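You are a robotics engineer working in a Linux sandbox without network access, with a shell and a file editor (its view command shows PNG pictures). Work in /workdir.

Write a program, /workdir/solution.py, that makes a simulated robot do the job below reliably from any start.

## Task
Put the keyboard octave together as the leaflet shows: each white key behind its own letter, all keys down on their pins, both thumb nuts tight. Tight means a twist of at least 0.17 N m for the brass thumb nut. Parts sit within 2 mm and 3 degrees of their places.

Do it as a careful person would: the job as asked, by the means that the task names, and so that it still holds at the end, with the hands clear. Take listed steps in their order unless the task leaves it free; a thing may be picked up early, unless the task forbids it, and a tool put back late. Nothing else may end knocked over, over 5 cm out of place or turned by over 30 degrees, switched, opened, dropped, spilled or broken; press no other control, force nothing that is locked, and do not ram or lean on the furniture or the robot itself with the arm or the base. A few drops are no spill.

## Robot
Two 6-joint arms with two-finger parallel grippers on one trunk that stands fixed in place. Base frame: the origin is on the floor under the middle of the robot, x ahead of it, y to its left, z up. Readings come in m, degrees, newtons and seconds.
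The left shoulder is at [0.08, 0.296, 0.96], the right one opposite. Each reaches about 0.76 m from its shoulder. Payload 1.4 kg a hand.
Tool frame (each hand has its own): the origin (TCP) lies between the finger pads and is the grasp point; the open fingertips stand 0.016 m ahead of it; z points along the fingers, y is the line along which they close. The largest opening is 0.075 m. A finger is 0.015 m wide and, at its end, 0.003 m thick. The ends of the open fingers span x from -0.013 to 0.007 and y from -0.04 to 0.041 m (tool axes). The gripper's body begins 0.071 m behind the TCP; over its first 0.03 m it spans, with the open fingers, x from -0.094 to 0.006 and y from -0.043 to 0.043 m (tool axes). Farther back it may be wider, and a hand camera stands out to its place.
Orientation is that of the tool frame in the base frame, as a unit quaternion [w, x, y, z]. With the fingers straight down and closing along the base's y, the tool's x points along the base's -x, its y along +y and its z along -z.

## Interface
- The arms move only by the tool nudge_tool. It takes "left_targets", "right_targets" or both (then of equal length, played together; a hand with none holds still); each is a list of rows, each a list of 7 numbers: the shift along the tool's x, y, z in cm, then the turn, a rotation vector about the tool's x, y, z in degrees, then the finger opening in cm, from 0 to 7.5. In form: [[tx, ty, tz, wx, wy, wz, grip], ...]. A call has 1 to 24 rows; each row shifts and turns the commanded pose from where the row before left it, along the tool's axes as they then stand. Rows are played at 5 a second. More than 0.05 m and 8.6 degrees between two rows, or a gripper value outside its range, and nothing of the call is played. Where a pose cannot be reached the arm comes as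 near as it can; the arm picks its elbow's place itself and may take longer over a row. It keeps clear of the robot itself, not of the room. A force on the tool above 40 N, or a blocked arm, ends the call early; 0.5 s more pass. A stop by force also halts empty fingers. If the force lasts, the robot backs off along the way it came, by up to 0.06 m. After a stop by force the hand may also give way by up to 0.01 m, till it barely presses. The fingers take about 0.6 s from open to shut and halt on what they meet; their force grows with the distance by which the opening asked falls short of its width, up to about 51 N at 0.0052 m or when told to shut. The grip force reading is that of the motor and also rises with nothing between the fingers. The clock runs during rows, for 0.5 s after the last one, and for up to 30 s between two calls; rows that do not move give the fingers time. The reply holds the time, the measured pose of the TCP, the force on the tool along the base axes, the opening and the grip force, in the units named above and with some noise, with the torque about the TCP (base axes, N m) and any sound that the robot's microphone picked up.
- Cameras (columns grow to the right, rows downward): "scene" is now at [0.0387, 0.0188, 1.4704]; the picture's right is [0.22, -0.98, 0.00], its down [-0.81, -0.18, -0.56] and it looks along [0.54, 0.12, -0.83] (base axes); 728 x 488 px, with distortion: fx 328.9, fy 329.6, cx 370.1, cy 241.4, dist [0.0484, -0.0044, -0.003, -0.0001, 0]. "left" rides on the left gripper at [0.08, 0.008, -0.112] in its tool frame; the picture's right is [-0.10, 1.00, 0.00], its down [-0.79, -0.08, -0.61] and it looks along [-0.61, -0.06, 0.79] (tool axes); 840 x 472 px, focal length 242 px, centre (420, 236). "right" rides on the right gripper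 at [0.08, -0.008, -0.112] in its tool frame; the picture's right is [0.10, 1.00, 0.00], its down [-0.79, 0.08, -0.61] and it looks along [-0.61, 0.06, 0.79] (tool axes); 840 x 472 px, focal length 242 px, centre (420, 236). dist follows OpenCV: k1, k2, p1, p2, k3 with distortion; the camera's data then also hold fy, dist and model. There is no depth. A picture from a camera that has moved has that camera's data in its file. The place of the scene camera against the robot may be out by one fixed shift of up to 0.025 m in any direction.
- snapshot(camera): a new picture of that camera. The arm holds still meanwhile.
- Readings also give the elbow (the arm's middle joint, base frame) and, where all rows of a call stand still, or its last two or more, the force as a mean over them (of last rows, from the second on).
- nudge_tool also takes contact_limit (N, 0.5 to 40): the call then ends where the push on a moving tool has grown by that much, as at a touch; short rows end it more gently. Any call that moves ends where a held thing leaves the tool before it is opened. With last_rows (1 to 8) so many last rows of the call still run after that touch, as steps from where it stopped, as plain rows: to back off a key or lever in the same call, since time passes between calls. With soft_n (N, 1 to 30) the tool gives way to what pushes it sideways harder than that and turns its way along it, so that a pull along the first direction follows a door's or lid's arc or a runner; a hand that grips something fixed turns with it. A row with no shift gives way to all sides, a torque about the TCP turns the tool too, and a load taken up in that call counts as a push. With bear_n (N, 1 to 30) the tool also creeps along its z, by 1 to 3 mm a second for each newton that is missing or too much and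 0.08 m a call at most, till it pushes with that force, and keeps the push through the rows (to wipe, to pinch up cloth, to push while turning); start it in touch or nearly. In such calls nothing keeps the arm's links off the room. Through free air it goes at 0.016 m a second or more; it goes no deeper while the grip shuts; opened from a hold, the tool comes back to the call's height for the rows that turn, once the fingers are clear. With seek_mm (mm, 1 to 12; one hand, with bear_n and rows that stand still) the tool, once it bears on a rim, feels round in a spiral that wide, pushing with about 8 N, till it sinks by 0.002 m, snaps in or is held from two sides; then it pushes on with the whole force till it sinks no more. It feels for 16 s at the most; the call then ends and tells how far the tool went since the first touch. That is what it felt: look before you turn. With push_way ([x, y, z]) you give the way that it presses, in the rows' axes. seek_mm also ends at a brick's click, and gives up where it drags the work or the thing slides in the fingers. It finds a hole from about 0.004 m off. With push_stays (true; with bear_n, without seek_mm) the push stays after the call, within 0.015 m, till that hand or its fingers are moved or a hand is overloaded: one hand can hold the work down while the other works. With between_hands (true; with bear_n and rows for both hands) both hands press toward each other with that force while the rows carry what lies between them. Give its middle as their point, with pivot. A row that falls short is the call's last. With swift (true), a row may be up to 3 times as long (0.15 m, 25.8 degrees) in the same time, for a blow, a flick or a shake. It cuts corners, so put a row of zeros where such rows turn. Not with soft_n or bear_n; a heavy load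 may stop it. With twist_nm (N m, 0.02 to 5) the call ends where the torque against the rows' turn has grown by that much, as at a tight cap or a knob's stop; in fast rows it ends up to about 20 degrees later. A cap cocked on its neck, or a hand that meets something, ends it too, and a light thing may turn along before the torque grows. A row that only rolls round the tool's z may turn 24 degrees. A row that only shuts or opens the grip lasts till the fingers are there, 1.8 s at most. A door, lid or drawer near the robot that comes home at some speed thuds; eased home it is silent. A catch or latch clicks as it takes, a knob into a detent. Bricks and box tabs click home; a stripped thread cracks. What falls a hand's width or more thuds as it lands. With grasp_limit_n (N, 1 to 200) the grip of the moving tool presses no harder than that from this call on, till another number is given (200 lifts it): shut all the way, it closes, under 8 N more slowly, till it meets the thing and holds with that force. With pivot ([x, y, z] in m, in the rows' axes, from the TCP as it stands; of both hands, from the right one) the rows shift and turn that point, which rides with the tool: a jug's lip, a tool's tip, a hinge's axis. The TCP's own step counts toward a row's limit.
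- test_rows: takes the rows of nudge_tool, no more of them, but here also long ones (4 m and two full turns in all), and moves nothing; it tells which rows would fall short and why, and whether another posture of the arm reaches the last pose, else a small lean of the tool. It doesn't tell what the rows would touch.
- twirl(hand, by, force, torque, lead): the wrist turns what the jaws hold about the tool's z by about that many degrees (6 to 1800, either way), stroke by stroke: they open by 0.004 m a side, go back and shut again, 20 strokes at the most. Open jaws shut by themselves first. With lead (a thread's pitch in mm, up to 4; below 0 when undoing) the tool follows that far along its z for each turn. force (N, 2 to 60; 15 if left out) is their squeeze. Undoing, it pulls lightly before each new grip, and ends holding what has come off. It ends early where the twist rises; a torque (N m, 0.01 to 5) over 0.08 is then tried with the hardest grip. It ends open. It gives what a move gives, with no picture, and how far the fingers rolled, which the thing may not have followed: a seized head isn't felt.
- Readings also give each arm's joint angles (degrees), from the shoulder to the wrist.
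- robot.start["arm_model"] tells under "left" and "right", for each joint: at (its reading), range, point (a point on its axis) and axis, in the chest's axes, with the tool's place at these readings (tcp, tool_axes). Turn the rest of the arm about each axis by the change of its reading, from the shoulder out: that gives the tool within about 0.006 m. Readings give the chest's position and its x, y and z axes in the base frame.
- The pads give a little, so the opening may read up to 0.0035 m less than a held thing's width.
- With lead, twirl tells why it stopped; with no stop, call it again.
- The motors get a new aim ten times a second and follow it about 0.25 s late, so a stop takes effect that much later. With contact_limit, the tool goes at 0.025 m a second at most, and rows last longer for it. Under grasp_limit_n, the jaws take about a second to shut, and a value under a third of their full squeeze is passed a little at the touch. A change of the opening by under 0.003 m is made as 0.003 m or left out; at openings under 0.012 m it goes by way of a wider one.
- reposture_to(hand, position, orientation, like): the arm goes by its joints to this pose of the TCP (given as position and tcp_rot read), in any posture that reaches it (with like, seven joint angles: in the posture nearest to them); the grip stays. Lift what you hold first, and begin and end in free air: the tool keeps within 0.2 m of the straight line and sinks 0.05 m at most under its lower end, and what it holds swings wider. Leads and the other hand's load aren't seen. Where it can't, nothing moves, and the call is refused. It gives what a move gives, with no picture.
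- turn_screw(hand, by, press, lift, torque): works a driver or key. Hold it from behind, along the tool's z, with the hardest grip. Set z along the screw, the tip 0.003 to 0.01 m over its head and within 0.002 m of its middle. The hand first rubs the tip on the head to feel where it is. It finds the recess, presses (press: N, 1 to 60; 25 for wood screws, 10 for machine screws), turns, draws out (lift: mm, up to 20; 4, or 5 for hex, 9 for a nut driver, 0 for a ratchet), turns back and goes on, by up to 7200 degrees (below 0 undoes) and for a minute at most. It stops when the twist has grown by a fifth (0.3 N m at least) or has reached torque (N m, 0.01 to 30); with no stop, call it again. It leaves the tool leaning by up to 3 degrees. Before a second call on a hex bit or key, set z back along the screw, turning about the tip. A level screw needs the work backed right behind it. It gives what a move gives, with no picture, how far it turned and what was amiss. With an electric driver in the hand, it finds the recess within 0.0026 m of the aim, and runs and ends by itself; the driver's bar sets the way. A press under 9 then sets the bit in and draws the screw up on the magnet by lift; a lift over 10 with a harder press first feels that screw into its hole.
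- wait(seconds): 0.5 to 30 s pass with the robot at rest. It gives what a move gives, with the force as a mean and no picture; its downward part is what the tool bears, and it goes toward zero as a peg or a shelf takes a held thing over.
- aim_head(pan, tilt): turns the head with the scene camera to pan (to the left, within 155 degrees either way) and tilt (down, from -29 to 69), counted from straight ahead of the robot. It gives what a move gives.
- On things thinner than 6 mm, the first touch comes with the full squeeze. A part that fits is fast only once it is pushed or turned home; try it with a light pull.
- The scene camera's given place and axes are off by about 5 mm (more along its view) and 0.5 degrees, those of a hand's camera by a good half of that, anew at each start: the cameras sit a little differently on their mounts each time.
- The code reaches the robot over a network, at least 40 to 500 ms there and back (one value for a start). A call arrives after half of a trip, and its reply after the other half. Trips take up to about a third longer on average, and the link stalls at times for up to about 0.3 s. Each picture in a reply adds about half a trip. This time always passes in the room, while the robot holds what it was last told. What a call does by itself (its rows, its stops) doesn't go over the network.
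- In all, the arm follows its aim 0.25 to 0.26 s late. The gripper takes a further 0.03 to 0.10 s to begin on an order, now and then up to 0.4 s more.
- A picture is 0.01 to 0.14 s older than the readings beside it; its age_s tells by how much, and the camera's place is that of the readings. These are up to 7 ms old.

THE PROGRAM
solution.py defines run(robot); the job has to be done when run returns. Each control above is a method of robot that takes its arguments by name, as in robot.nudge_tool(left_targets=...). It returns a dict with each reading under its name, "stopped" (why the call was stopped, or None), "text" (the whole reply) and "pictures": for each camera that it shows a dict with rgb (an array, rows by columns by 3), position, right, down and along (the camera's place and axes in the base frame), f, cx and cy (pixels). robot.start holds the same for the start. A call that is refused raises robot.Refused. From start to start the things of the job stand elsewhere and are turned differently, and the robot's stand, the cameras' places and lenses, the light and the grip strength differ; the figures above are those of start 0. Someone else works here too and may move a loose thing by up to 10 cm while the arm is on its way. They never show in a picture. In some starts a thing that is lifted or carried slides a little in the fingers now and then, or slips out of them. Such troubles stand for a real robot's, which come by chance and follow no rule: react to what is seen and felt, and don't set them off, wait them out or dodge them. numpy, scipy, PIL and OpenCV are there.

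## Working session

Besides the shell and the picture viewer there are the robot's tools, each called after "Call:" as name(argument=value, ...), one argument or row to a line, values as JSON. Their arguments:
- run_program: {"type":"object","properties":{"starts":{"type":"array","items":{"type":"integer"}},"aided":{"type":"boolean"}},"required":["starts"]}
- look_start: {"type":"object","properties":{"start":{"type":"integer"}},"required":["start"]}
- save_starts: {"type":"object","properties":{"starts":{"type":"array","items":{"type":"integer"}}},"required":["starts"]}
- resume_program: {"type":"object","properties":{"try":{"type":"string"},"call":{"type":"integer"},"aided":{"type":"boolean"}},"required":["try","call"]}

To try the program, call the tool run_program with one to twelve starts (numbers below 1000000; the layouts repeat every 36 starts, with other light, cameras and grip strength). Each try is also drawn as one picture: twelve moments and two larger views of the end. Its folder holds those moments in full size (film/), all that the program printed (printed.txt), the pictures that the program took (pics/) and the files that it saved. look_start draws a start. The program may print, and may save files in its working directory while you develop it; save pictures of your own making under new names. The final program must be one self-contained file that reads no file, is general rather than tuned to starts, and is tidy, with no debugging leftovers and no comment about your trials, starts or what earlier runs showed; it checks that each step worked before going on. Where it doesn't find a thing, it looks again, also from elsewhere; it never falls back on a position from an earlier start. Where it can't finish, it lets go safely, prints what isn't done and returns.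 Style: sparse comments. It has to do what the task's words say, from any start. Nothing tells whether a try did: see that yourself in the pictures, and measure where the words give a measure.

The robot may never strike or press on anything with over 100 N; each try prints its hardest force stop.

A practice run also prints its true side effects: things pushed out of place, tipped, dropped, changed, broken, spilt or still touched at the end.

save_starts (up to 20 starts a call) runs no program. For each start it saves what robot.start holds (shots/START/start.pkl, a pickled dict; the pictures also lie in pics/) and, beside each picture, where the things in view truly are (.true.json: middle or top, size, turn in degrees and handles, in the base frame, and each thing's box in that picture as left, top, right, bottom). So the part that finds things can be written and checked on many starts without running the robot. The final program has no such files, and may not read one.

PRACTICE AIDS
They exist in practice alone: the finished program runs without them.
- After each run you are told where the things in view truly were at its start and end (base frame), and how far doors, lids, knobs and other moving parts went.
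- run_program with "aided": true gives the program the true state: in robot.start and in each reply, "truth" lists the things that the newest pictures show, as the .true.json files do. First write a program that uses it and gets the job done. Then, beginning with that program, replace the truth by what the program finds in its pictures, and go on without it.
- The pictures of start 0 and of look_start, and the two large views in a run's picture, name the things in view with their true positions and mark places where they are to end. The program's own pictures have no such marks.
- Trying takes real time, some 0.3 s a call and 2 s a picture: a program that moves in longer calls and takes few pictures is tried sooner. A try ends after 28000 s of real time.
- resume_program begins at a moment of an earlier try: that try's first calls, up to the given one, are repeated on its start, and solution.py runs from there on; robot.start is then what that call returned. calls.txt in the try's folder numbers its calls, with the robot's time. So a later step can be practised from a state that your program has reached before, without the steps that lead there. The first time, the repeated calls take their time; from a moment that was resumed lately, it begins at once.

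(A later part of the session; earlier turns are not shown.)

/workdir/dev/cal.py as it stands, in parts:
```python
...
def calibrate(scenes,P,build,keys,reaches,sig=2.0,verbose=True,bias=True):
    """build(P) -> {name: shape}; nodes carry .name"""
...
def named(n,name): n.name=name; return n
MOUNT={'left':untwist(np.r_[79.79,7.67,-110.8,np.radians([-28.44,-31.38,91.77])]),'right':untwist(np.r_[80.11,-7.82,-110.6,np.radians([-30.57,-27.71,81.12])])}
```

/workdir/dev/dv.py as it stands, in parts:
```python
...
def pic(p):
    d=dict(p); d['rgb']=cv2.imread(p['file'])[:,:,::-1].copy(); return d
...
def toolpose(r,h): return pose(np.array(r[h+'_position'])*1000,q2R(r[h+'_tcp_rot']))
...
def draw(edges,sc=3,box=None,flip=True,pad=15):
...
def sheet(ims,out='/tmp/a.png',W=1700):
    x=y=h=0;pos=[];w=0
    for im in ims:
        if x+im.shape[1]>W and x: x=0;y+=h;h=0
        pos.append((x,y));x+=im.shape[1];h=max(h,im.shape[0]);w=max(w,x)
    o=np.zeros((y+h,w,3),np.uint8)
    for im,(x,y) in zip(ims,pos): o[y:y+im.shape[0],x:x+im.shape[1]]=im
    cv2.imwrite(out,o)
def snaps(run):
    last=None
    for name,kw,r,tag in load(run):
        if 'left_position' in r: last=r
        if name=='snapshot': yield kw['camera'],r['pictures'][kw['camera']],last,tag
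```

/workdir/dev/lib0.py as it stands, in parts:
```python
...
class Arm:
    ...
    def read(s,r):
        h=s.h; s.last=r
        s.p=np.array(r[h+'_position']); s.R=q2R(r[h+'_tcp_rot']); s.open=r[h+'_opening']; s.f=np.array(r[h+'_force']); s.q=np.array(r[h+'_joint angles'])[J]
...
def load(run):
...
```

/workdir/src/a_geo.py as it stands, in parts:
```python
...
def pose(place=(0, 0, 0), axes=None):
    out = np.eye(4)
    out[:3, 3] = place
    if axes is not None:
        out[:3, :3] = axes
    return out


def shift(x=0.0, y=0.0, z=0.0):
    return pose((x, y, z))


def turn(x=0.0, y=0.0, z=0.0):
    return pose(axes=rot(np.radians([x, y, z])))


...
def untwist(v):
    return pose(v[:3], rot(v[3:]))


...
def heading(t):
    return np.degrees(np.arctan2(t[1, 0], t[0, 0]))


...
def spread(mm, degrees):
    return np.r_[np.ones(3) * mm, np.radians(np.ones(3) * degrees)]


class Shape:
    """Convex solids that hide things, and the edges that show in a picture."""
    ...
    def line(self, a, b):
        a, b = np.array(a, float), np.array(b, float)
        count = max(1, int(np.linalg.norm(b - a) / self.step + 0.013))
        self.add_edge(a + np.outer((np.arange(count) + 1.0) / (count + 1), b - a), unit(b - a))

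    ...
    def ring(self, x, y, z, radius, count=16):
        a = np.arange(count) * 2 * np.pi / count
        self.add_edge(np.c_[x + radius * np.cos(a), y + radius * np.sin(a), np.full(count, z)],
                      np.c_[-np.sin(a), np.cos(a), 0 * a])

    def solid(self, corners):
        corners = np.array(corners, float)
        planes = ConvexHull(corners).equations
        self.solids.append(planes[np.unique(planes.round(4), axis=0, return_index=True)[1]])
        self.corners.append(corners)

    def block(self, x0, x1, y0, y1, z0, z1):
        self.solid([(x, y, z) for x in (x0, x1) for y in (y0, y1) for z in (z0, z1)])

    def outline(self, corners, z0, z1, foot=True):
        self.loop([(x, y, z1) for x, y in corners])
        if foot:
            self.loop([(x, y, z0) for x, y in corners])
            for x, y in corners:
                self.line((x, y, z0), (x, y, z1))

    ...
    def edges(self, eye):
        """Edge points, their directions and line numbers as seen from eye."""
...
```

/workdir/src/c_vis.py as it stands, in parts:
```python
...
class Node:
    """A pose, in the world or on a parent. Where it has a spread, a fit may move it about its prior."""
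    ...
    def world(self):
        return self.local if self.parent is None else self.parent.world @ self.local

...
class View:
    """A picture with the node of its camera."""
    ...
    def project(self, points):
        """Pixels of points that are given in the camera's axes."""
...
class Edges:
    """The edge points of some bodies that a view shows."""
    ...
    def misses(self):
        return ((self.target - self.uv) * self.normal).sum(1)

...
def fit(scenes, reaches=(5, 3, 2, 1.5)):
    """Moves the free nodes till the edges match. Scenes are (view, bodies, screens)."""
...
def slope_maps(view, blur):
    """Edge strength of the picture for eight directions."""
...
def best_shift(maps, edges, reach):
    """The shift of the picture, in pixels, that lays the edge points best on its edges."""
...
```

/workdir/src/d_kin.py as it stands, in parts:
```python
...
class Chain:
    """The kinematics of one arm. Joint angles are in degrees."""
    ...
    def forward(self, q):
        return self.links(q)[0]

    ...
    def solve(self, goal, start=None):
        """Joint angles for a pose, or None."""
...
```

```bash
cd /workdir; cat > dev/cal_parts.py <<'E'
exec(open('/workdir/dev/cal.py').read())
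P=dict(a=90.65,h=17.8,xd=-78.75,pw=23.72,rd=8.0,ft=3.9,fw=83.1,f0=-57.1,f1=-35.6,m0=-6.9,m1=10.9,r0=49.8,r1=81.85,xp=-46.6,xm=2.4,xr=60.5,rp=1.5,xw=-45.5,yw=98.4,rw=3.0,xs=75.6,ys=98.35,rs=3.0,b=114,
 wr=20,wf=-130,ws=-82,wt=6.4,wt2=6.1,wh=11.25,wz=16,wtan=-7,whole=2.4,wdx=-110,wdr=8,wlip=1.0,wlz=14.5,
 br=20,bf=-83,bw=6,bz=16,bZ=28,bs=-7,bF=-82,bW=5.5,bhole=2.4,
 cr=10,cf=-140,cw=13.5,cz=22,ch=-121.1,chole=3.5,chole2=3.5,
 rl=111,rwid=9,rz=12,rh=98.35,rhole=3.5,nr=12,nz=14,nh=2.7)
PIN=[82.95-14.22*(i+.5) if i<5 else 11.85-13.543*(i-4.5) for i in range(12)]; WH=[0,2,4,5,7,9,11]; BL=[1,3,6,8,10]
for i in range(7): P['o%d'%i]=(3-i)*23.7-PIN[WH[i]]
def frame(p):
    s=Shape(); h=p['h']; z=h+p['ft']
    s.box(-p['a'],p['a'],-p['b'],p['b'],0,h)
    for n in 'fmr': s.box(p[n+'0'],p[n+'1'],-p['fw'],p['fw'],h,z)
    for i in range(7): s.ring(p['xd'],(3-i)*p['pw'],h,p['rd'],20)
    for k in (1,-1): s.rod(p['xw'],k*p['yw'],h+1,h+12,p['rw'],8); s.rod(p['xs'],k*p['ys'],h+1,h+42,p['rs'],8)
    return s
def white(p,i):
    s=Shape(); t=p['wt'] if i<3 else p['wt2']; o=p['o%d'%i]; l,r=o+p['wh'],o-p['wh']; z=p['wz']
    s.block(p['ws']-1,p['wr'],-t,t,0,z); s.block(p['wf']+p['wlip'],p['ws'],r,l,0,z); s.block(p['wf'],p['ws'],r,l,p['wlz'],z)
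    for zz,f in ((0,p['wf']+p['wlip']),(z,p['wf'])):
        s.line((p['wr'],-t,zz),(p['wr'],t,zz)); s.line((f,l,zz),(f,r,zz))
        for k,y in ((1,l),(-1,r)):
            s.line((p['wr'],k*t,zz),(p['ws'],k*t,zz)); s.line((f,y,zz),(p['ws'],y,zz))
            if abs(y)-t>1.5: s.line((p['ws'],k*t,zz),(p['ws'],y,zz))
    for k,y in ((1,l),(-1,r)):
        s.line((p['wr'],k*t,0),(p['wr'],k*t,z)); s.line((p['wf']+p['wlip'],y,0),(p['wf']+p['wlip'],y,13))
        if abs(y)-t>1.5: s.line((p['ws'],y,0),(p['ws'],y,z))
    s.line((p['wtan'],-t,z),(p['wtan'],t,z)); s.ring(0,0,z,p['whole'],8); s.ring(p['wdx'],o,z,p['wdr'],20)
    return s
def black(p):
    s=Shape(); s.box(p['bf'],p['br'],-p['bw'],p['bw'],0,p['bz']); s.block(p['bF'],p['bs'],-p['bW'],p['bW'],p['bz'],p['bZ'])
    c=[(p['bF'],-p['bW']),(p['bs'],-p['bW']),(p['bs'],p['bW']),(p['bF'],p['bW'])]; s.outline(c,0,p['bZ'],False)
    for x,y in c: s.line((x,y,p['bz']),(x,y,p['bZ']))
    s.ring(0,0,p['bz'],p['bhole'],8); return s
def cheek(p):
    s=Shape(); s.box(p['cf'],p['cr'],-p['cw'],p['cw'],0,p['cz']); s.ring(0,0,p['cz'],p['chole'],12); s.ring(p['ch'],0,p['cz'],p['chole2'],12); return s
def rail(p):
    s=Shape(); s.box(-p['rwid'],p['rwid'],-p['rl'],p['rl'],0,p['rz'])
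    for k in (1,-1): s.ring(0,k*p['rh'],p['rz'],p['rhole'],12)
    return s
def nut(p):
    s=Shape(); s.rod(0,0,0,p['nz'],p['nr']-0.2,24); s.ring(0,0,p['nz'],p['nr'],28); s.ring(0,0,0,p['nr'],28); s.ring(0,0,p['nz'],p['nh'],8); return s
def build(p): return {'frame':frame(p),'black':black(p),'cheek':cheek(p),'rail':rail(p),'nut':nut(p),**{i:white(p,i) for i in range(7)}}
def hand(op):
    s=Shape()
    for k in(1,-1):
        s.solid([(x,k*(op/2+y),z) for x,y,z in [(7,0,17),(7,3,17),(-8,-.4,13),(-8,3,13),(7,8,-11),(7,2,-65),(7,23,-50),(7,24,-75),(-72,2,-60),(-72,24,-60)]])
    s.block(-94,12,-66,66,-200,-58)
    return s
if __name__=='__main__':
    sh=build(P); st=pickle.load(open('/workdir/shots/5/start.pkl','rb')); chest=pose(np.array(st['chest position'])*1000,np.array(st['chest axes']).T)
    CH={h:Chain(st['arm_model'][h],chest) for h in MOUNT}
    MT={'left':MOUNT['left']@untwist(np.r_[2.53,-.38,-2.41,np.radians([.33,.21,-.03])]),'right':MOUNT['right']@untwist(np.r_[.6,-.76,-.22,np.radians([.04,-.28,.13])])}
    flat=np.r_[3,3,0.01,1e-4,1e-4,0.03]; bodies=[]
    for j,t in enumerate(json.load(open(glob.glob('/workdir/shots/5/pics/*scene.true.json')[0]))['things']):
        n=t['name']; key,cx=(j,-55) if j<7 else ('black',-31.5) if 'black' in n else ('cheek',-65) if 'cheek' in n else ('rail',0) if 'rail' in n else ('nut',0)
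        yaw=(t['yaw']+90+90)%180-90; T=shift(t['centre'][0]*1000,t['centre'][1]*1000,TABLE)@turn(z=yaw)@shift(-cx,-P.get('o%s'%key,0),0)
        bodies.append(named(Node(T,sh[key],sigma=flat),key))
    F=named(Node(shift(461,121,TABLE),sh['frame'],sigma=flat*[3,3,1,1,1,2]),'frame'); bodies.append(F)
    OFF={'left':np.array([-0.7,-2.6,3.2,-5.7,-2.5,1.5]),'right':np.zeros(6)}
    views=[(h,p,r,View(pic(p),None)) for h,p,r,tag in snaps(7) if tag=='parts']
    for b in bodies: b.keep=b.sigma; b.sigma=None
    for rnd in range(3):
        scenes=[]; res={h:[] for h in MOUNT}
        for h,p,r,v in views:
            q=CH[h].solve(toolpose(r,h),np.array(r[h+'_joint angles'])[JOINTS]); cam=Node(CH[h].forward(q+OFF[h])@MT[h],sigma=spread(8,3)); v.camera=cam
            g=Node(inv(MT[h]),hand(75),cam,margin=3); S=(v,bodies,[g])
            d,sc=best_shift(slope_maps(v,2),Edges(*S),40 if rnd==0 else 12)
            cam.local=cam.local@pose(axes=rot([d[1]/242,-d[0]/242,0])); fit([S],(10,8,5,3,2)); score=sum(b.score*b.seen for b in bodies)/sum(b.seen for b in bodies)
            res[h].append((score,q,cam.local@inv(MT[h]))); cam.prior=cam.local.copy()
            if score>0.4: scenes.append(S)
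        for h in MOUNT:
            print(h,np.array([x[0] for x in res[h]])); top=sorted(res[h],key=lambda x:-x[0])[:8 if rnd==0 else 20]
            d=np.array([CH[h].solve(T,q)-q for s,q,T in top]); OFF[h]=np.median(d,0); print(OFF[h],d.std(0))
    for b in bodies: b.sigma=b.keep
    pickle.dump(([(S[0].camera.local,[x[:3] for x in views if x[3] is S[0]][0]) for S in scenes],[(b.name,b.local) for b in bodies],MT),open('/tmp/parts7.pkl','wb'))
E
time python3 dev/cal_parts.py
```

```text
left [0.53 0.69 0.45 0.56 0.65 0.75 0.68 0.63 0.52 0.54 0.63 0.55 0.68 0.55 0.54 0.59 0.44 0.65 0.65 0.71 0.61 0.44 0.63 0.51 0.65 0.8  0.53 0.7  0.51 0.77 0.79 0.58 0.59 0.82]
[-0.92 -2.13  2.7  -5.02 -2.64  1.16] [0.72 0.21 0.52 0.59 0.65 0.78]
right [0.33 0.32 0.38 0.34 0.32 0.26 0.32 0.4  0.36 0.27 0.36 0.28 0.28 0.38 0.33 0.5  0.4  0.38 0.45 0.29 0.33 0.3  0.28 0.29 0.36 0.34 0.34 0.37 0.35 0.47 0.35 0.34 0.33 0.37 0.39 0.33 0.56 0.42 0.39 0.51 0.42 0.36 0.5
 0.36 0.58 0.4  0.29]
[ 2.57 -5.81  8.68 -5.43  5.68  2.67] [1.57 4.9  8.16 5.33 2.88 1.8 ]
left [0.61 0.68 0.58 0.66 0.65 0.75 0.68 0.72 0.46 0.63 0.63 0.57 0.72 0.54 0.56 0.75 0.44 0.65 0.64 0.74 0.61 0.55 0.65 0.5  0.65 0.8  0.54 0.72 0.46 0.77 0.79 0.61 0.59 0.78]
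[-0.99 -2.5   3.22 -5.26 -2.56  1.3 ] [0.74 0.69 1.57 1.2  0.58 0.73]
right [0.36 0.38 0.22 0.42 0.29 0.29 0.33 0.23 0.33 0.28 0.54 0.35 0.38 0.35 0.44 0.45 0.46 0.44 0.41 0.35 0.44 0.5  0.34 0.44 0.33 0.5  0.39 0.41 0.59 0.66 0.45 0.37 0.5  0.51 0.49 0.51 0.58 0.45 0.57 0.51 0.58 0.52 0.49
 0.53 0.77 0.52 0.38]
[ 2.51 -3.71  4.57 -3.22  5.33  1.29] [0.56 1.57 2.88 2.15 1.09 0.88]
left [0.52 0.66 0.58 0.66 0.66 0.75 0.68 0.71 0.47 0.61 0.63 0.54 0.72 0.54 0.57 0.75 0.53 0.66 0.65 0.79 0.69 0.47 0.66 0.41 0.65 0.8  0.59 0.72 0.63 0.75 0.79 0.53 0.57 0.78]
[-1.02 -2.5   3.1  -5.15 -2.56  1.3 ] [0.69 0.75 1.49 1.16 0.52 0.71]
right [0.42 0.41 0.22 0.62 0.36 0.33 0.34 0.29 0.37 0.39 0.52 0.43 0.38 0.43 0.46 0.71 0.58 0.57 0.45 0.42 0.67 0.61 0.32 0.81 0.41 0.59 0.57 0.64 0.78 0.8  0.61 0.42 0.78 0.6  0.54 0.55 0.57 0.51 0.61 0.58 0.59 0.58 0.62
 0.59 0.76 0.59 0.39]
[ 2.11  0.31 -0.88  0.51  4.85 -0.32] [0.77 1.86 3.09 2.1  1.46 1.28]
real	1m36.956s
user	1m34.738s
sys	0m2.465s
```

```bash
cd /workdir; sed -i "s/'right':np.zeros(6)}/'right':np.array([2.1,0.3,-0.9,0.5,4.85,-0.3])}/; s/40 if rnd==0 else 12/12/; s/\[:8 if rnd==0 else 20\]/[:14]/" dev/cal_parts.py; time python3 dev/cal_parts.py | tail -6
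cat > dev/cal_parts2.py <<'E'
src=open('/workdir/dev/cal_parts.py').read(); exec(src[:src.index("if __name__")])
cams,bs,MT=pickle.load(open('/tmp/parts7.pkl','rb')); sh=build(P); flat=np.r_[3,3,0.01,1e-4,1e-4,0.03]
bodies=[named(Node(T,sh[n],sigma=flat),n) for n,T in bs]; scenes=[]
for T,(h,p,r) in cams:
    cam=Node(T,sigma=spread(10,3)); scenes.append((View(pic(p),cam),bodies,[Node(inv(MT[h]),hand(75),cam,margin=3)]))
keys=[k for k in P if k not in('xp','xm','xr','rp','b')]
sets=calibrate(scenes,P,build,keys,(5,4,4,3,3,3,2,2,2,1.5,1.5))
pickle.dump((P,[(S[0].camera.local,c[1]) for S,c in zip(scenes,cams)],[(b.name,b.local) for b in bodies],MT),open('/tmp/parts7b.pkl','wb'))
print([round(float((e.trust*(np.abs(e.misses())<0.6)).sum()/e.trust.sum()),2) for e in sets])
for b in bodies: print(b.name,b.local[:2,3],heading(b.local).round(1))
sheet([draw(sets[0],2.2,(60,0,600,300)),draw(sets[49],2.2,(150,0,700,300))],W=1300)
E
time python3 dev/cal_parts2.py
```

```text
[ 1.01  1.68 -4.09  1.94  2.98 -1.91] [0.61 1.66 3.   1.31 0.59 0.76]
left [0.62 0.66 0.58 0.59 0.65 0.76 0.68 0.69 0.47 0.64 0.63 0.65 0.7  0.56 0.54 0.74 0.54 0.66 0.66 0.77 0.61 0.43 0.69 0.48 0.65 0.8  0.54 0.71 0.49 0.77 0.79 0.54 0.58 0.78]
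[-1.01 -2.39  2.86 -4.8  -2.67  1.11] [0.76 0.69 1.13 0.95 0.63 0.82]
right [0.63 0.75 0.62 0.68 0.61 0.53 0.67 0.69 0.72 0.76 0.66 0.59 0.64 0.62 0.78 0.49 0.63 0.81 0.65 0.67 0.67 0.63 0.56 0.62 0.45 0.7  0.58 0.69 0.8  0.8  0.63 0.65 0.6  0.69 0.59 0.65 0.63 0.65 0.72 0.62 0.58 0.62 0.66
 0.7  0.77 0.71 0.51]
[ 0.57  2.58 -4.55  2.68  2.56 -2.01] [0.62 1.01 1.72 1.02 0.8  0.76]
reach 5 good 0.471 bias -0.12
reach 4 good 0.557 bias -0.13
reach 4 good 0.573 bias -0.14
reach 3 good 0.602 bias -0.13
reach 3 good 0.613 bias -0.13
reach 3 good 0.619 bias -0.13
reach 2 good 0.660 bias -0.12
reach 2 good 0.668 bias -0.12
reach 2 good 0.674 bias -0.12
reach 1.5 good 0.709 bias -0.10
reach 1.5 good 0.714 bias -0.10
a=90.41(0.05), h=18.55(0.04), xd=-78.97(0.06), pw=23.67(0.02), rd=7.57(0.03), ft=3.85(0.04), fw=81.98(0.05), f0=-57.77(0.05), f1=-36.01(0.05), m0=-7.27(0.05), m1=10.46(0.05), r0=49.50(0.05), r1=81.35(0.07), xw=-45.74(0.08), yw=98.42(0.10), rw=2.96(0.05), xs=74.97(0.06), ys=98.33(0.05), rs=2.82(0.03), wr=21.68(0.10), wf=-128.51(0.11), ws=-82.50(0.11), wt=6.42(0.02), wt2=6.23(2.00), wh=11.23(2.00), wz=15.88(0.03), wtan=-6.09(0.11), whole=2.26(0.06), wdx=-110.25(0.11), wdr=7.79(0.03), wlip=-0.27(0.08), wlz=14.50(2.00), br=21.71(0.13), bf=-81.06(0.16), bw=6.19(0.02), bz=15.78(0.05), bZ=27.55(0.05), bs=-7.63(0.12), bF=-80.95(0.19), bW=5.22(0.02), bhole=2.02(0.07), cr=7.55(0.22), cf=-137.70(0.19), cw=13.35(0.02), cz=21.17(0.05), ch=-121.19(0.21), chole=1.52(0.11), chole2=3.39(0.08), rl=110.80(0.12), rwid=8.67(0.04), rz=11.98(0.09), rh=97.41(0.14), rhole=3.62(0.09), nr=11.80(0.06), nz=14.17(0.16), nh=3.05(0.11), o0=-4.80(0.08), o1=-1.21(0.10), o2=4.89(0.08), o3=-4.58(0.09), o4=-1.46(0.07), o5=1.60(0.08), o6=4.78(0.09)
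[0.72, 0.81, 0.69, 0.84, 0.87, 0.83, 0.87, 0.94, 0.78, 0.79, 0.79, 0.88, 0.81, 0.7, 0.67, 0.93, 0.84, 0.73, 0.7, 0.9, 0.81, 0.67, 0.85, 0.68, 0.83, 0.85, 0.66, 0.82, 0.56, 0.8, 0.8, 0.64, 0.67, 0.86, 0.73, 0.83, 0.68, 0.76, 0.8, 0.78, 0.63, 0.75, 0.77, 0.78, 0.74, 0.74, 0.77, 0.66, 0.83, 0.64, 0.78, 0.78, 0.79, 0.87, 0.77, 0.76, 0.84, 0.77, 0.57, 0.74, 0.73, 0.73, 0.85, 0.85, 0.79, 0.83, 0.81, 0.87, 0.75, 0.72, 0.89, 0.75, 0.82, 0.78, 0.77, 0.75, 0.79, 0.82, 0.83, 0.76, 0.61]
0 [390.89 341.35] 0.1
1 [577.99 401.04] -4.4
2 [378.9  449.18] 6.2
3 [378.35 298.16] -1.0
4 [569.47 347.45] -4.0
5 [573.39 300.6 ] -1.5
6 [364.15 391.07] -1.1
black [332.18 -40.74] -1.3
black [383.48 -78.31] -4.4
black [ 320.71 -128.04] 10.5
black [ 325.96 -172.62] 0.5
black [ 344.63 -241.4 ] 22.6
cheek [562.94 -48.51] -4.1
cheek [ 571.01 -133.47] 0.6
rail [242.16 147.36] -10.1
nut [ 434.23 -221.08] -14.0
frame [459.77 121.15] -0.2
real	1m33.828s
user	1m32.144s
sys	0m2.259s

real	1m11.284s
user	2m11.271s
sys	0m0.449s
```

View /tmp/a.png

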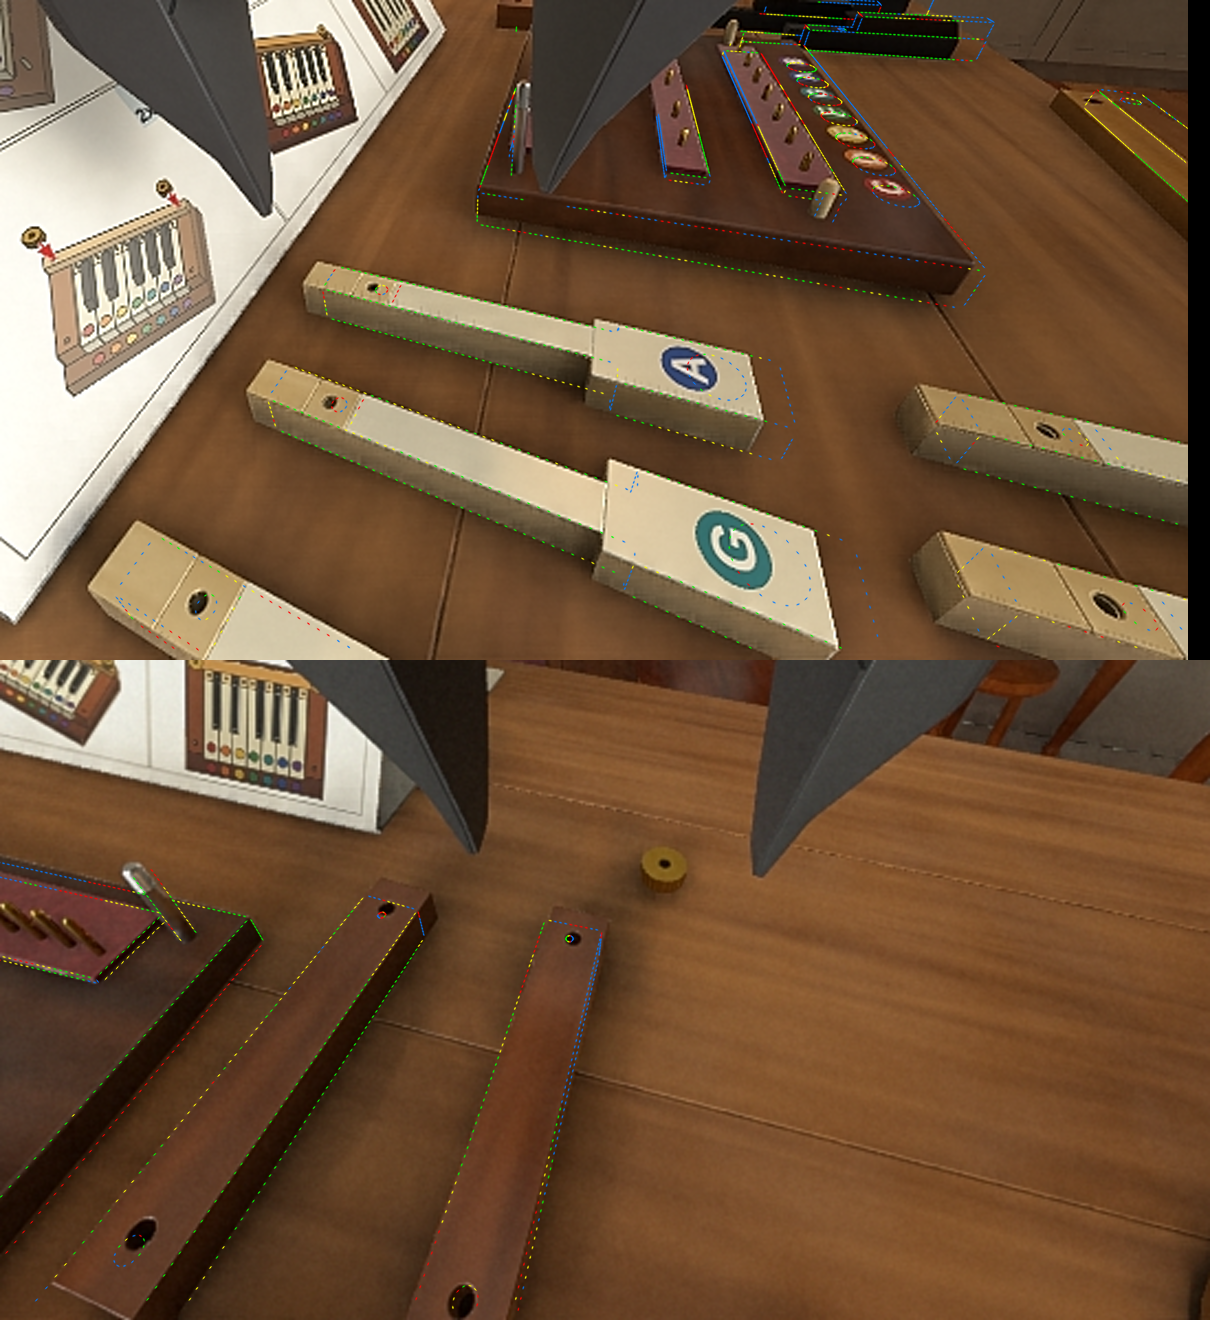

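```bash
cd /workdir; cat >> src/c_vis.py <<'E'


def merits(maps, edges, moves):
    """How well the edge points would lie on the picture's edges after each of these moves in the world."""
    lines = np.unique(edges.lines, return_inverse=True)[1]
    weight = edges.density * np.clip((edges.room - 1.0) / 2.5, 0.2, 1)
    weight = weight / np.sqrt(np.bincount(lines, edges.density)[lines] + 2)
    way = np.round(np.arctan2(edges.normal[:, 1], edges.normal[:, 0]) / (np.pi / 8)).astype(int) % 8
    moves = (inv(edges.view.camera.world) @ moves).astype(np.float32)
    points = edges.world.astype(np.float32) @ moves[:, :3, :3].transpose(0, 2, 1) + moves[:, None, :3, 3]
    uv = np.clip(np.round(edges.view.project(points)).astype(int), 0, edges.view.size - 1)
    return maps[way, uv[..., 1], uv[..., 0]] @ weight / max(weight.sum(), 1e-6)
E
cat > dev/cal_parts2.py <<'E'
src=open('/workdir/dev/cal_parts.py').read(); exec(src[:src.index("if __name__")])
cams,bs,MT=pickle.load(open('/tmp/parts7.pkl','rb'))
P.update(wr=21.5,wf=-128.5,ws=-82.5,wtan=-6.1,wlip=0.5,br=21.5,bf=-81.5,bF=-81,bs=-7.6,bw=6.2,bW=5.3,cr=14.5,cf=-135.5,cz=21.5)
sh=build(P); flat=np.r_[3,3,0.01,1e-4,1e-4,0.03]
bodies=[named(Node(T@shift({'cheek':-4.5,'black':-1.5,'rail':0,'nut':0,'frame':0}.get(n,-1.5)),sh[n]),n) for n,T in bs]; scenes=[]
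for T,(h,p,r) in cams:
    cam=Node(T,sigma=spread(10,3)); S=(View(pic(p),cam),bodies,[Node(inv(MT[h]),hand(75),cam,margin=3)]); maps=slope_maps(S[0],1.0); best=None
    rng=np.random.default_rng(0)
    for it in range(3):
        e=Edges(*S); c=e.world.mean(0)
        moves=np.array([shift(x,y,0) for x in np.arange(-20,20.1,1) for y in np.arange(-12,12.1,1.5)]); m=merits(maps,e,moves)
        cam.local=inv(moves[m.argmax()])@cam.local; cam.prior=cam.local.copy(); fit([S],(6,4,3,2))
    score=sum(b.score*b.seen for b in bodies)/sum(b.seen for b in bodies); print('%.2f'%score,end=' ')
    S[0].info=(h,p,r)
    if score>0.66: scenes.append(S)
for b in bodies: b.sigma=flat
keys=[k for k in P if k not in('xp','xm','xr','rp','b')]
sets=calibrate(scenes,P,build,keys,(4,4,3,3,3,2,2,2,2,1.5,1.5))
pickle.dump((P,[(S[0].camera.local,S[0].info) for S in scenes],[(b.name,b.local) for b in bodies],MT),open('/tmp/parts7b.pkl','wb'))
print([round(float((e.trust*(np.abs(e.misses())<0.6)).sum()/e.trust.sum()),2) for e in sets])
for b in bodies: print(b.name,b.local[:2,3],heading(b.local).round(1))
sheet([draw(sets[0],2.2,(60,0,600,300)),draw(sets[-20],2.2,(150,0,700,300))],W=1300)
E
time python3 dev/cal_parts2.py
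```

```text
0.74 0.67 0.58 0.70 0.61 0.75 0.69 0.80 0.68 0.64 0.62 0.78 0.82 0.71 0.60 0.79 0.84 0.67 0.64 0.81 0.76 0.67 0.85 0.49 0.82 0.79 0.55 0.71 0.57 0.77 0.79 0.62 0.59 0.78 0.76 0.79 0.61 0.72 0.73 0.73 0.73 0.67 0.79 0.77 0.78 0.66 0.67 0.62 0.80 0.77 0.66 0.80 0.74 0.67 0.68 0.64 0.64 0.84 0.65 0.87 0.71 0.69 0.83 0.81 0.79 0.75 0.80 0.82 0.64 0.69 0.77 0.65 0.73 0.70 0.64 0.63 0.67 0.77 0.77 0.70 0.53 reach 4 good 0.612 bias -0.20
reach 4 good 0.697 bias -0.21
reach 3 good 0.716 bias -0.20
reach 3 good 0.721 bias -0.20
reach 3 good 0.723 bias -0.20
reach 2 good 0.748 bias -0.17
reach 2 good 0.751 bias -0.17
reach 2 good 0.753 bias -0.17
reach 2 good 0.755 bias -0.18
reach 1.5 good 0.776 bias -0.15
reach 1.5 good 0.776 bias -0.16
a=90.29(0.05), h=19.56(0.06), xd=-78.89(0.06), pw=23.74(0.02), rd=7.75(0.03), ft=4.00(0.04), fw=82.67(0.05), f0=-57.69(0.05), f1=-36.02(0.05), m0=-7.21(0.05), m1=10.39(0.05), r0=49.51(0.06), r1=81.05(0.07), xw=-45.61(0.09), yw=98.40(0.11), rw=2.99(0.06), xs=75.29(0.07), ys=98.44(0.05), rs=2.94(0.03), wr=21.88(0.09), wf=-128.64(0.11), ws=-82.45(0.11), wt=6.37(0.02), wt2=6.11(0.02), wh=11.23(2.00), wz=16.07(0.04), wtan=-6.13(0.10), whole=2.11(0.06), wdx=-110.42(0.11), wdr=7.85(0.03), wlip=-0.31(0.08), wlz=14.50(2.00), br=21.69(0.14), bf=-81.22(0.16), bw=6.25(0.02), bz=15.91(0.06), bZ=27.74(0.06), bs=-7.52(0.17), bF=-80.49(0.23), bW=5.20(0.02), bhole=2.66(0.10), cr=15.01(0.22), cf=-135.44(0.21), cw=13.35(0.02), cz=21.30(0.06), ch=-120.40(0.21), chole=3.37(0.10), chole2=3.48(0.07), rl=111.10(0.11), rwid=8.88(0.03), rz=11.99(0.07), rh=97.77(0.13), rhole=3.65(0.08), nr=11.83(0.06), nz=14.06(0.16), nh=3.07(0.10), o0=-4.87(0.09), o1=-1.20(0.11), o2=4.93(0.10), o3=-4.65(0.13), o4=-1.51(0.08), o5=1.53(0.08), o6=4.74(0.12)
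[0.82, 0.84, 0.79, 0.94, 0.86, 0.94, 0.82, 0.87, 0.9, 0.85, 0.93, 0.87, 0.68, 0.9, 0.9, 0.81, 0.94, 0.92, 0.86, 0.86, 0.82, 0.8, 0.86, 0.76, 0.73, 0.85, 0.85, 0.82, 0.7, 0.73, 0.82, 0.83, 0.89, 0.7, 0.77, 0.81, 0.82, 0.81, 0.76, 0.87, 0.76, 0.7, 0.89, 0.94, 0.84, 0.71, 0.94, 0.91, 0.91, 0.71, 0.9, 0.91, 0.78, 0.94, 0.75, 0.9, 0.84, 0.9, 0.76, 0.75]
0 [388.95 341.81] -0.1
1 [576.61 401.71] -4.3
2 [376.86 449.96] 6.2
3 [376.55 298.46] -1.3
4 [568.05 347.62] -4.1
5 [571.82 301.03] -1.4
6 [361.96 391.68] -1.2
black [330.5  -40.85] -1.2
black [382.08 -78.81] -4.4
black [ 318.56 -128.38] 10.6
black [ 324.13 -173.49] 0.5
black [ 341.63 -242.62] 22.8
cheek [560.14 -48.38] -4.1
cheek [ 567.3  -133.71] 0.7
rail [240.34 147.46] -10.1
nut [ 432.6  -222.07] -14.0
frame [460.5  120.82] -0.1
real	2m18.419s
user	3m24.800s
sys	0m1.546s
```

View /tmp/a.png

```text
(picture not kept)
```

```bash
cd /workdir; cat > dev/cal_parts3.py <<'E'
src=open('/workdir/dev/cal_parts.py').read(); exec(src[:src.index("if __name__")])
P0=dict(P)
P,cams,bs,MT=pickle.load(open('/tmp/parts7b.pkl','rb'))
for k in 'a h xd pw rd ft fw f0 f1 m0 m1 r0 r1 xw yw xs ys'.split(): P[k]=P0[k]
P.update(cz=22,ch=-121.1)
cams=pickle.load(open('/tmp/parts7.pkl','rb'))[0]
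sh=build(P); flat=np.r_[3,3,0.01,1e-4,1e-4,0.03]
bodies=[named(Node(T,sh[n]),n) for n,T in bs]; bodies[-1].local=shift(450,120,TABLE); scenes=[]
for T,(h,p,r) in cams:
    cam=Node(T,sigma=spread(10,3)); S=(View(pic(p),cam),bodies,[Node(inv(MT[h]),hand(75),cam,margin=3)]); maps=slope_maps(S[0],1.0); best=None
    for it in range(2):
        e=Edges(*S)
        moves=np.array([shift(x,y,0) for x in np.arange(-16,16.1,1) for y in np.arange(-6,6.1,1.5)]); m=merits(maps,e,moves)
        cam.local=inv(moves[m.argmax()])@cam.local; cam.prior=cam.local.copy(); fit([S],(6,4,3,2))
    score=sum(b.score*b.seen for b in bodies)/sum(b.seen for b in bodies); print('%.2f'%score,end=' ')
    S[0].info=(h,p,r)
    if score>0.72: scenes.append(S)
for b in bodies: b.sigma=flat
keys=[k for k in P if k not in('xp','xm','xr','rp','b')]
sets=calibrate(scenes,P,build,keys,(4,3,3,2,2,2,2,1.5,1.5))
pickle.dump((P,[(S[0].camera.local,S[0].info) for S in scenes],[(b.name,b.local) for b in bodies],MT),open('/tmp/parts7c.pkl','wb'))
print([round(float((e.trust*(np.abs(e.misses())<0.6)).sum()/e.trust.sum()),2) for e in sets])
for b in bodies: print(b.name,b.local[:2,3],heading(b.local).round(1))
sheet([draw(sets[0],1.6,(60,0,600,300)),draw(sets[-20],1.6,(150,0,700,300))],W=1800)
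E
time OMP_NUM_THREADS=1 python3 dev/cal_parts3.py
```

```text
0.77 0.76 0.69 0.77 0.89 0.84 0.85 0.90 0.71 0.70 0.74 0.83 0.93 0.72 0.81 0.91 0.91 0.89 0.86 0.88 0.86 0.80 0.89 0.53 0.86 0.74 0.79 0.78 0.56 0.78 0.79 0.72 0.74 0.79 0.59 0.76 0.63 0.80 0.78 0.70 0.78 0.72 0.71 0.69 0.80 0.60 0.67 0.63 0.65 0.47 0.72 0.68 0.76 0.75 0.57 0.72 0.61 0.78 0.67 0.89 0.69 0.70 0.84 0.82 0.81 0.69 0.80 0.82 0.66 0.73 0.88 0.66 0.79 0.77 0.63 0.70 0.69 0.79 0.68 0.67 0.57 reach 4 good 0.681 bias -0.18
reach 3 good 0.749 bias -0.18
reach 3 good 0.774 bias -0.20
reach 2 good 0.797 bias -0.19
reach 2 good 0.797 bias -0.19
reach 2 good 0.800 bias -0.19
reach 2 good 0.801 bias -0.19
reach 1.5 good 0.822 bias -0.17
reach 1.5 good 0.818 bias -0.17
a=90.46(0.06), h=20.71(0.05), xd=-78.72(0.08), pw=23.66(0.03), rd=7.50(0.04), ft=4.11(0.05), fw=82.51(0.05), f0=-57.22(0.08), f1=-35.86(0.07), m0=-6.90(0.07), m1=10.51(0.07), r0=49.63(0.07), r1=81.03(0.09), xw=-45.61(0.10), yw=98.08(0.09), rw=2.92(0.06), xs=75.15(0.08), ys=98.17(0.05), rs=2.99(0.03), wr=21.93(0.08), wf=-128.94(0.11), ws=-82.67(0.10), wt=6.36(0.02), wt2=6.13(0.02), wh=11.23(2.00), wz=16.12(0.04), wtan=-6.14(0.10), whole=2.07(0.05), wdx=-110.67(0.10), wdr=7.87(0.03), wlip=-0.28(0.07), wlz=14.50(2.00), br=21.59(0.26), bf=-81.53(0.27), bw=6.24(0.02), bz=15.97(0.06), bZ=27.80(0.06), bs=-7.84(0.29), bF=-80.51(0.32), bW=5.22(0.02), bhole=2.77(0.22), cr=15.20(0.18), cf=-135.70(0.18), cw=13.38(0.02), cz=21.48(0.07), ch=-120.71(0.18), chole=3.40(0.08), chole2=3.54(0.06), rl=111.28(0.09), rwid=8.88(0.02), rz=12.01(0.06), rh=97.95(0.11), rhole=3.69(0.06), nr=11.85(0.06), nz=14.06(0.16), nh=3.08(0.10), o0=-4.86(0.08), o1=-1.21(0.11), o2=4.91(0.09), o3=-4.69(0.11), o4=-1.49(0.08), o5=1.51(0.07), o6=4.89(0.11)
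[0.84, 0.83, 0.84, 0.92, 0.93, 0.93, 0.95, 0.88, 0.9, 0.91, 0.68, 0.94, 0.88, 0.78, 0.79, 0.93, 0.95, 0.85, 0.93, 0.93, 0.85, 0.86, 0.85, 0.83, 0.86, 0.84, 0.86, 0.84, 0.93, 0.89, 0.81, 0.91, 0.84, 0.73, 0.69, 0.88, 0.94, 0.95, 0.94, 0.91, 0.94, 0.9, 0.88, 0.92, 0.85, 0.79, 0.91]
0 [389.48 342.26] -0.1
1 [577.57 402.37] -4.3
2 [377.31 450.6 ] 6.2
3 [377.04 298.77] -1.3
4 [569.01 348.08] -4.1
5 [572.86 301.51] -1.4
6 [362.39 392.12] -1.2
black [330.93 -41.1 ] -1.2
black [382.59 -79.26] -4.4
black [ 318.93 -128.73] 10.7
black [ 324.46 -174.  ] 0.4
black [ 341.88 -242.98] 22.6
cheek [560.87 -48.66] -4.0
cheek [ 567.99 -134.06] 0.8
rail [240.52 147.48] -10.1
nut [ 433.   -222.63] -14.0
frame [451.48 120.17] -0.0
real	1m21.390s
user	1m20.888s
sys	0m0.373s
```

View /tmp/a.png

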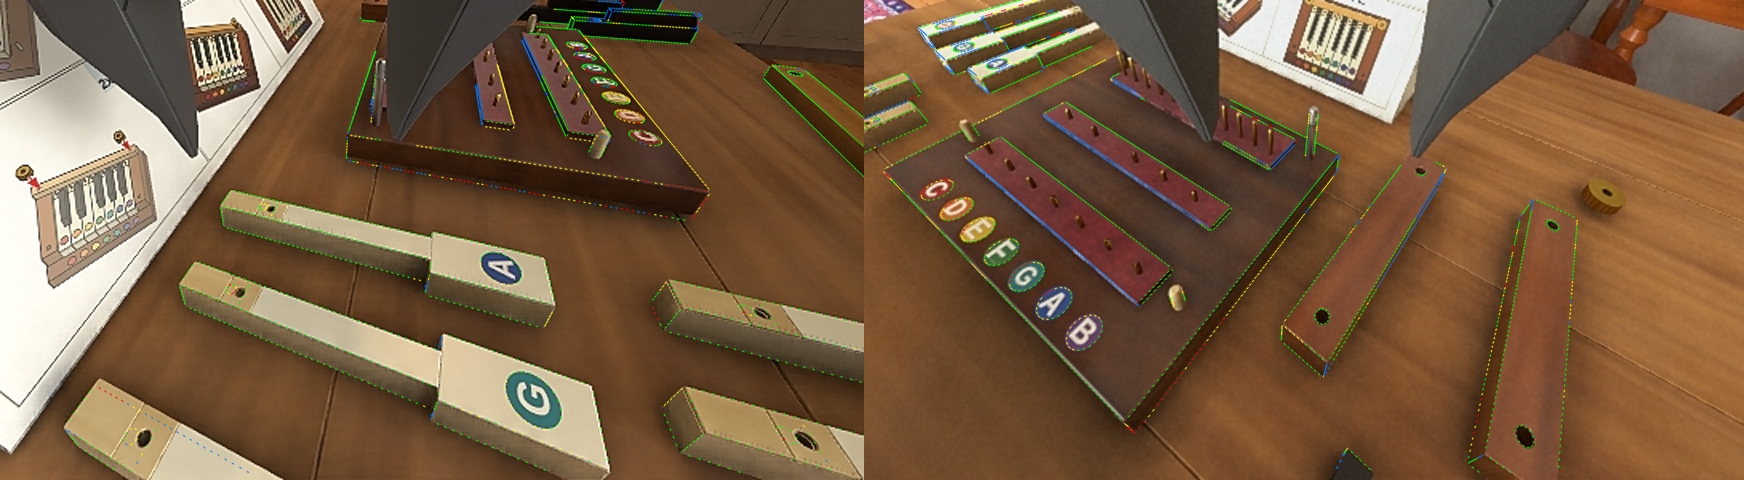

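```bash
cd /workdir; sed -i "s/s.box(-p\['a'\],p\['a'\],-p\['b'\],p\['b'\],0,h)/s.box(-p['a'],p['a'],-p['b'],p['b'],p.get('z0',0),h)/" dev/cal_parts.py
cat > dev/cal_parts4.py <<'E'
src=open('/workdir/dev/cal_parts.py').read(); exec(src[:src.index("if __name__")])
P,cams,bs,MT=pickle.load(open('/tmp/parts7c.pkl','rb'))
P.update(z0=3,h=21,wh=11.3,wf=-128.7)
cams=pickle.load(open('/tmp/parts7.pkl','rb'))[0]
sh=build(P); flat=np.r_[3,3,0.01,1e-4,1e-4,0.03]
bodies=[named(Node(T,sh[n]),n) for n,T in bs]; scenes=[]
for T,(h,p,r) in cams:
    cam=Node(T,sigma=spread(10,3)); S=(View(pic(p),cam),bodies,[Node(inv(MT[h]),hand(75),cam,margin=3)]); maps=slope_maps(S[0],1.0); best=None
    for it in range(3):
        e=Edges(*S)
        moves=np.array([shift(x,y,0) for x in np.arange(-16,16.1,1) for y in np.arange(-6,6.1,1.5)]); m=merits(maps,e,moves)
        cam.local=inv(moves[m.argmax()])@cam.local; cam.prior=cam.local.copy(); fit([S],(8,6,4,3,2))
    score=sum(b.score*b.seen for b in bodies)/sum(b.seen for b in bodies); print('%.2f'%score,end=' ')
    S[0].info=(h,p,r)
    if score>0.75: scenes.append(S)
for b in bodies: b.sigma=flat
keys=[k for k in P if k not in('xp','xm','xr','rp','b')]
sets=calibrate(scenes,P,build,keys,(3,3,2,2,2,2,1.5,1.5))
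pickle.dump((P,[(S[0].camera.local,S[0].info) for S in scenes],[(b.name,b.local) for b in bodies],MT),open('/tmp/parts7d.pkl','wb'))
print([round(float((e.trust*(np.abs(e.misses())<0.6)).sum()/e.trust.sum()),2) for e in sets])
for b in bodies: print(b.name,b.local[:2,3],heading(b.local).round(1))
st=pickle.load(open('/workdir/shots/5/start.pkl','rb')); chest=pose(np.array(st['chest position'])*1000,np.array(st['chest axes']).T)
for hh in MT:
    c=Chain(st['arm_model'][hh],chest); D=[];Q=[]
    for S in scenes:
        h,p,r=S[0].info
        if h==hh:
            q=c.solve(toolpose(r,h),np.array(r[h+'_joint angles'])[JOINTS]); D.append(c.solve(S[0].camera.local@inv(MT[h]),q)-q); Q.append(q)
    print(hh,np.median(D,0),np.std(D,0))
E
time OMP_NUM_THREADS=1 python3 dev/cal_parts4.py; cp /tmp/parts7d.pkl dev/
```

```text
0.89 0.81 0.86 0.90 0.94 0.91 0.88 0.90 0.90 0.85 0.93 0.94 0.94 0.90 0.93 0.98 0.90 0.93 0.91 0.96 0.95 0.92 0.93 0.59 0.93 0.87 0.90 0.85 0.54 0.91 0.82 0.84 0.89 0.89 0.90 0.91 0.91 0.91 0.88 0.87 0.92 0.67 0.86 0.88 0.92 0.92 0.87 0.91 0.90 0.92 0.91 0.93 0.89 0.88 0.88 0.87 0.84 0.90 0.82 0.90 0.88 0.85 0.87 0.90 0.90 0.85 0.89 0.89 0.89 0.86 0.90 0.89 0.93 0.88 0.87 0.92 0.86 0.91 0.95 0.93 0.86 reach 3 good 0.777 bias -0.22
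reach 3 good 0.816 bias -0.21
reach 2 good 0.833 bias -0.19
reach 2 good 0.831 bias -0.19
reach 2 good 0.831 bias -0.19
reach 2 good 0.832 bias -0.19
reach 1.5 good 0.841 bias -0.17
reach 1.5 good 0.838 bias -0.17
a=90.18(0.04), h=20.88(0.04), xd=-78.55(0.05), pw=23.60(0.02), rd=7.49(0.03), ft=4.04(0.03), fw=82.10(0.03), f0=-57.23(0.05), f1=-35.71(0.04), m0=-6.90(0.04), m1=10.51(0.04), r0=49.55(0.05), r1=80.90(0.06), xw=-45.41(0.06), yw=97.77(0.06), rw=2.99(0.04), xs=75.21(0.05), ys=97.79(0.04), rs=2.99(0.02), wr=21.96(0.07), wf=-128.66(0.09), ws=-82.47(0.08), wt=6.37(0.02), wt2=6.11(0.02), wh=11.26(0.02), wz=16.04(0.03), wtan=-6.06(0.08), whole=2.12(0.05), wdx=-110.43(0.08), wdr=7.85(0.02), wlip=-0.30(0.06), wlz=14.50(2.00), br=21.53(0.19), bf=-81.33(0.20), bw=6.23(0.02), bz=15.93(0.05), bZ=27.74(0.05), bs=-8.03(0.21), bF=-80.29(0.23), bW=5.20(0.02), bhole=2.77(0.16), cr=15.16(0.12), cf=-135.53(0.11), cw=13.37(0.01), cz=21.40(0.05), ch=-120.58(0.11), chole=3.40(0.05), chole2=3.53(0.03), rl=111.15(0.08), rwid=8.88(0.02), rz=11.96(0.06), rh=97.82(0.10), rhole=3.67(0.06), nr=11.85(0.04), nz=13.98(0.13), nh=3.07(0.07), o0=-4.85(0.08), o1=-1.19(0.10), o2=4.91(0.08), o3=-4.55(0.10), o4=-1.51(0.06), o5=1.51(0.06), o6=4.97(0.10), z0=4.00(0.05)
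[0.87, 0.91, 0.84, 0.88, 0.96, 0.94, 0.96, 0.96, 0.91, 0.84, 0.9, 0.9, 0.92, 0.89, 0.93, 0.94, 0.86, 0.9, 0.87, 0.93, 0.95, 0.87, 0.94, 0.93, 0.82, 0.89, 0.87, 0.79, 0.87, 0.88, 0.87, 0.87, 0.87, 0.85, 0.93, 0.94, 0.88, 0.81, 0.85, 0.83, 0.83, 0.92, 0.87, 0.85, 0.91, 0.92, 0.86, 0.89, 0.85, 0.94, 0.96, 0.87, 0.89, 0.84, 0.93, 0.88, 0.94, 0.85, 0.84, 0.95, 0.94, 0.92, 0.92, 0.94, 0.91, 0.87, 0.89, 0.96, 0.86, 0.88, 0.91, 0.9, 0.91, 0.9, 0.92, 0.94, 0.93, 0.86]
0 [389.53 341.87] -0.1
1 [577.28 401.84] -4.3
2 [377.44 450.08] 6.2
3 [377.12 298.41] -1.2
4 [568.71 347.66] -4.1
5 [572.53 301.16] -1.4
6 [362.55 391.64] -1.2
black [331.08 -40.89] -1.2
black [382.63 -78.95] -4.4
black [ 319.06 -128.36] 10.7
black [ 324.56 -173.56] 0.7
black [ 342.02 -242.35] 22.8
cheek [560.67 -48.39] -4.0
cheek [ 567.79 -133.62] 0.8
rail [240.87 147.35] -10.1
nut [ 432.93 -222.06] -14.0
frame [451.32 120.14] -0.0
left [-1.17 -3.97  4.54 -5.61 -2.6   0.64] [1.   0.4  1.46 1.23 0.26 1.06]
right [ 1.04  0.66 -1.07  0.95  2.85 -1.87] [0.15 0.65 1.28 0.74 0.2  0.24]
real	2m7.760s
user	2m7.446s
sys	0m0.455s
```

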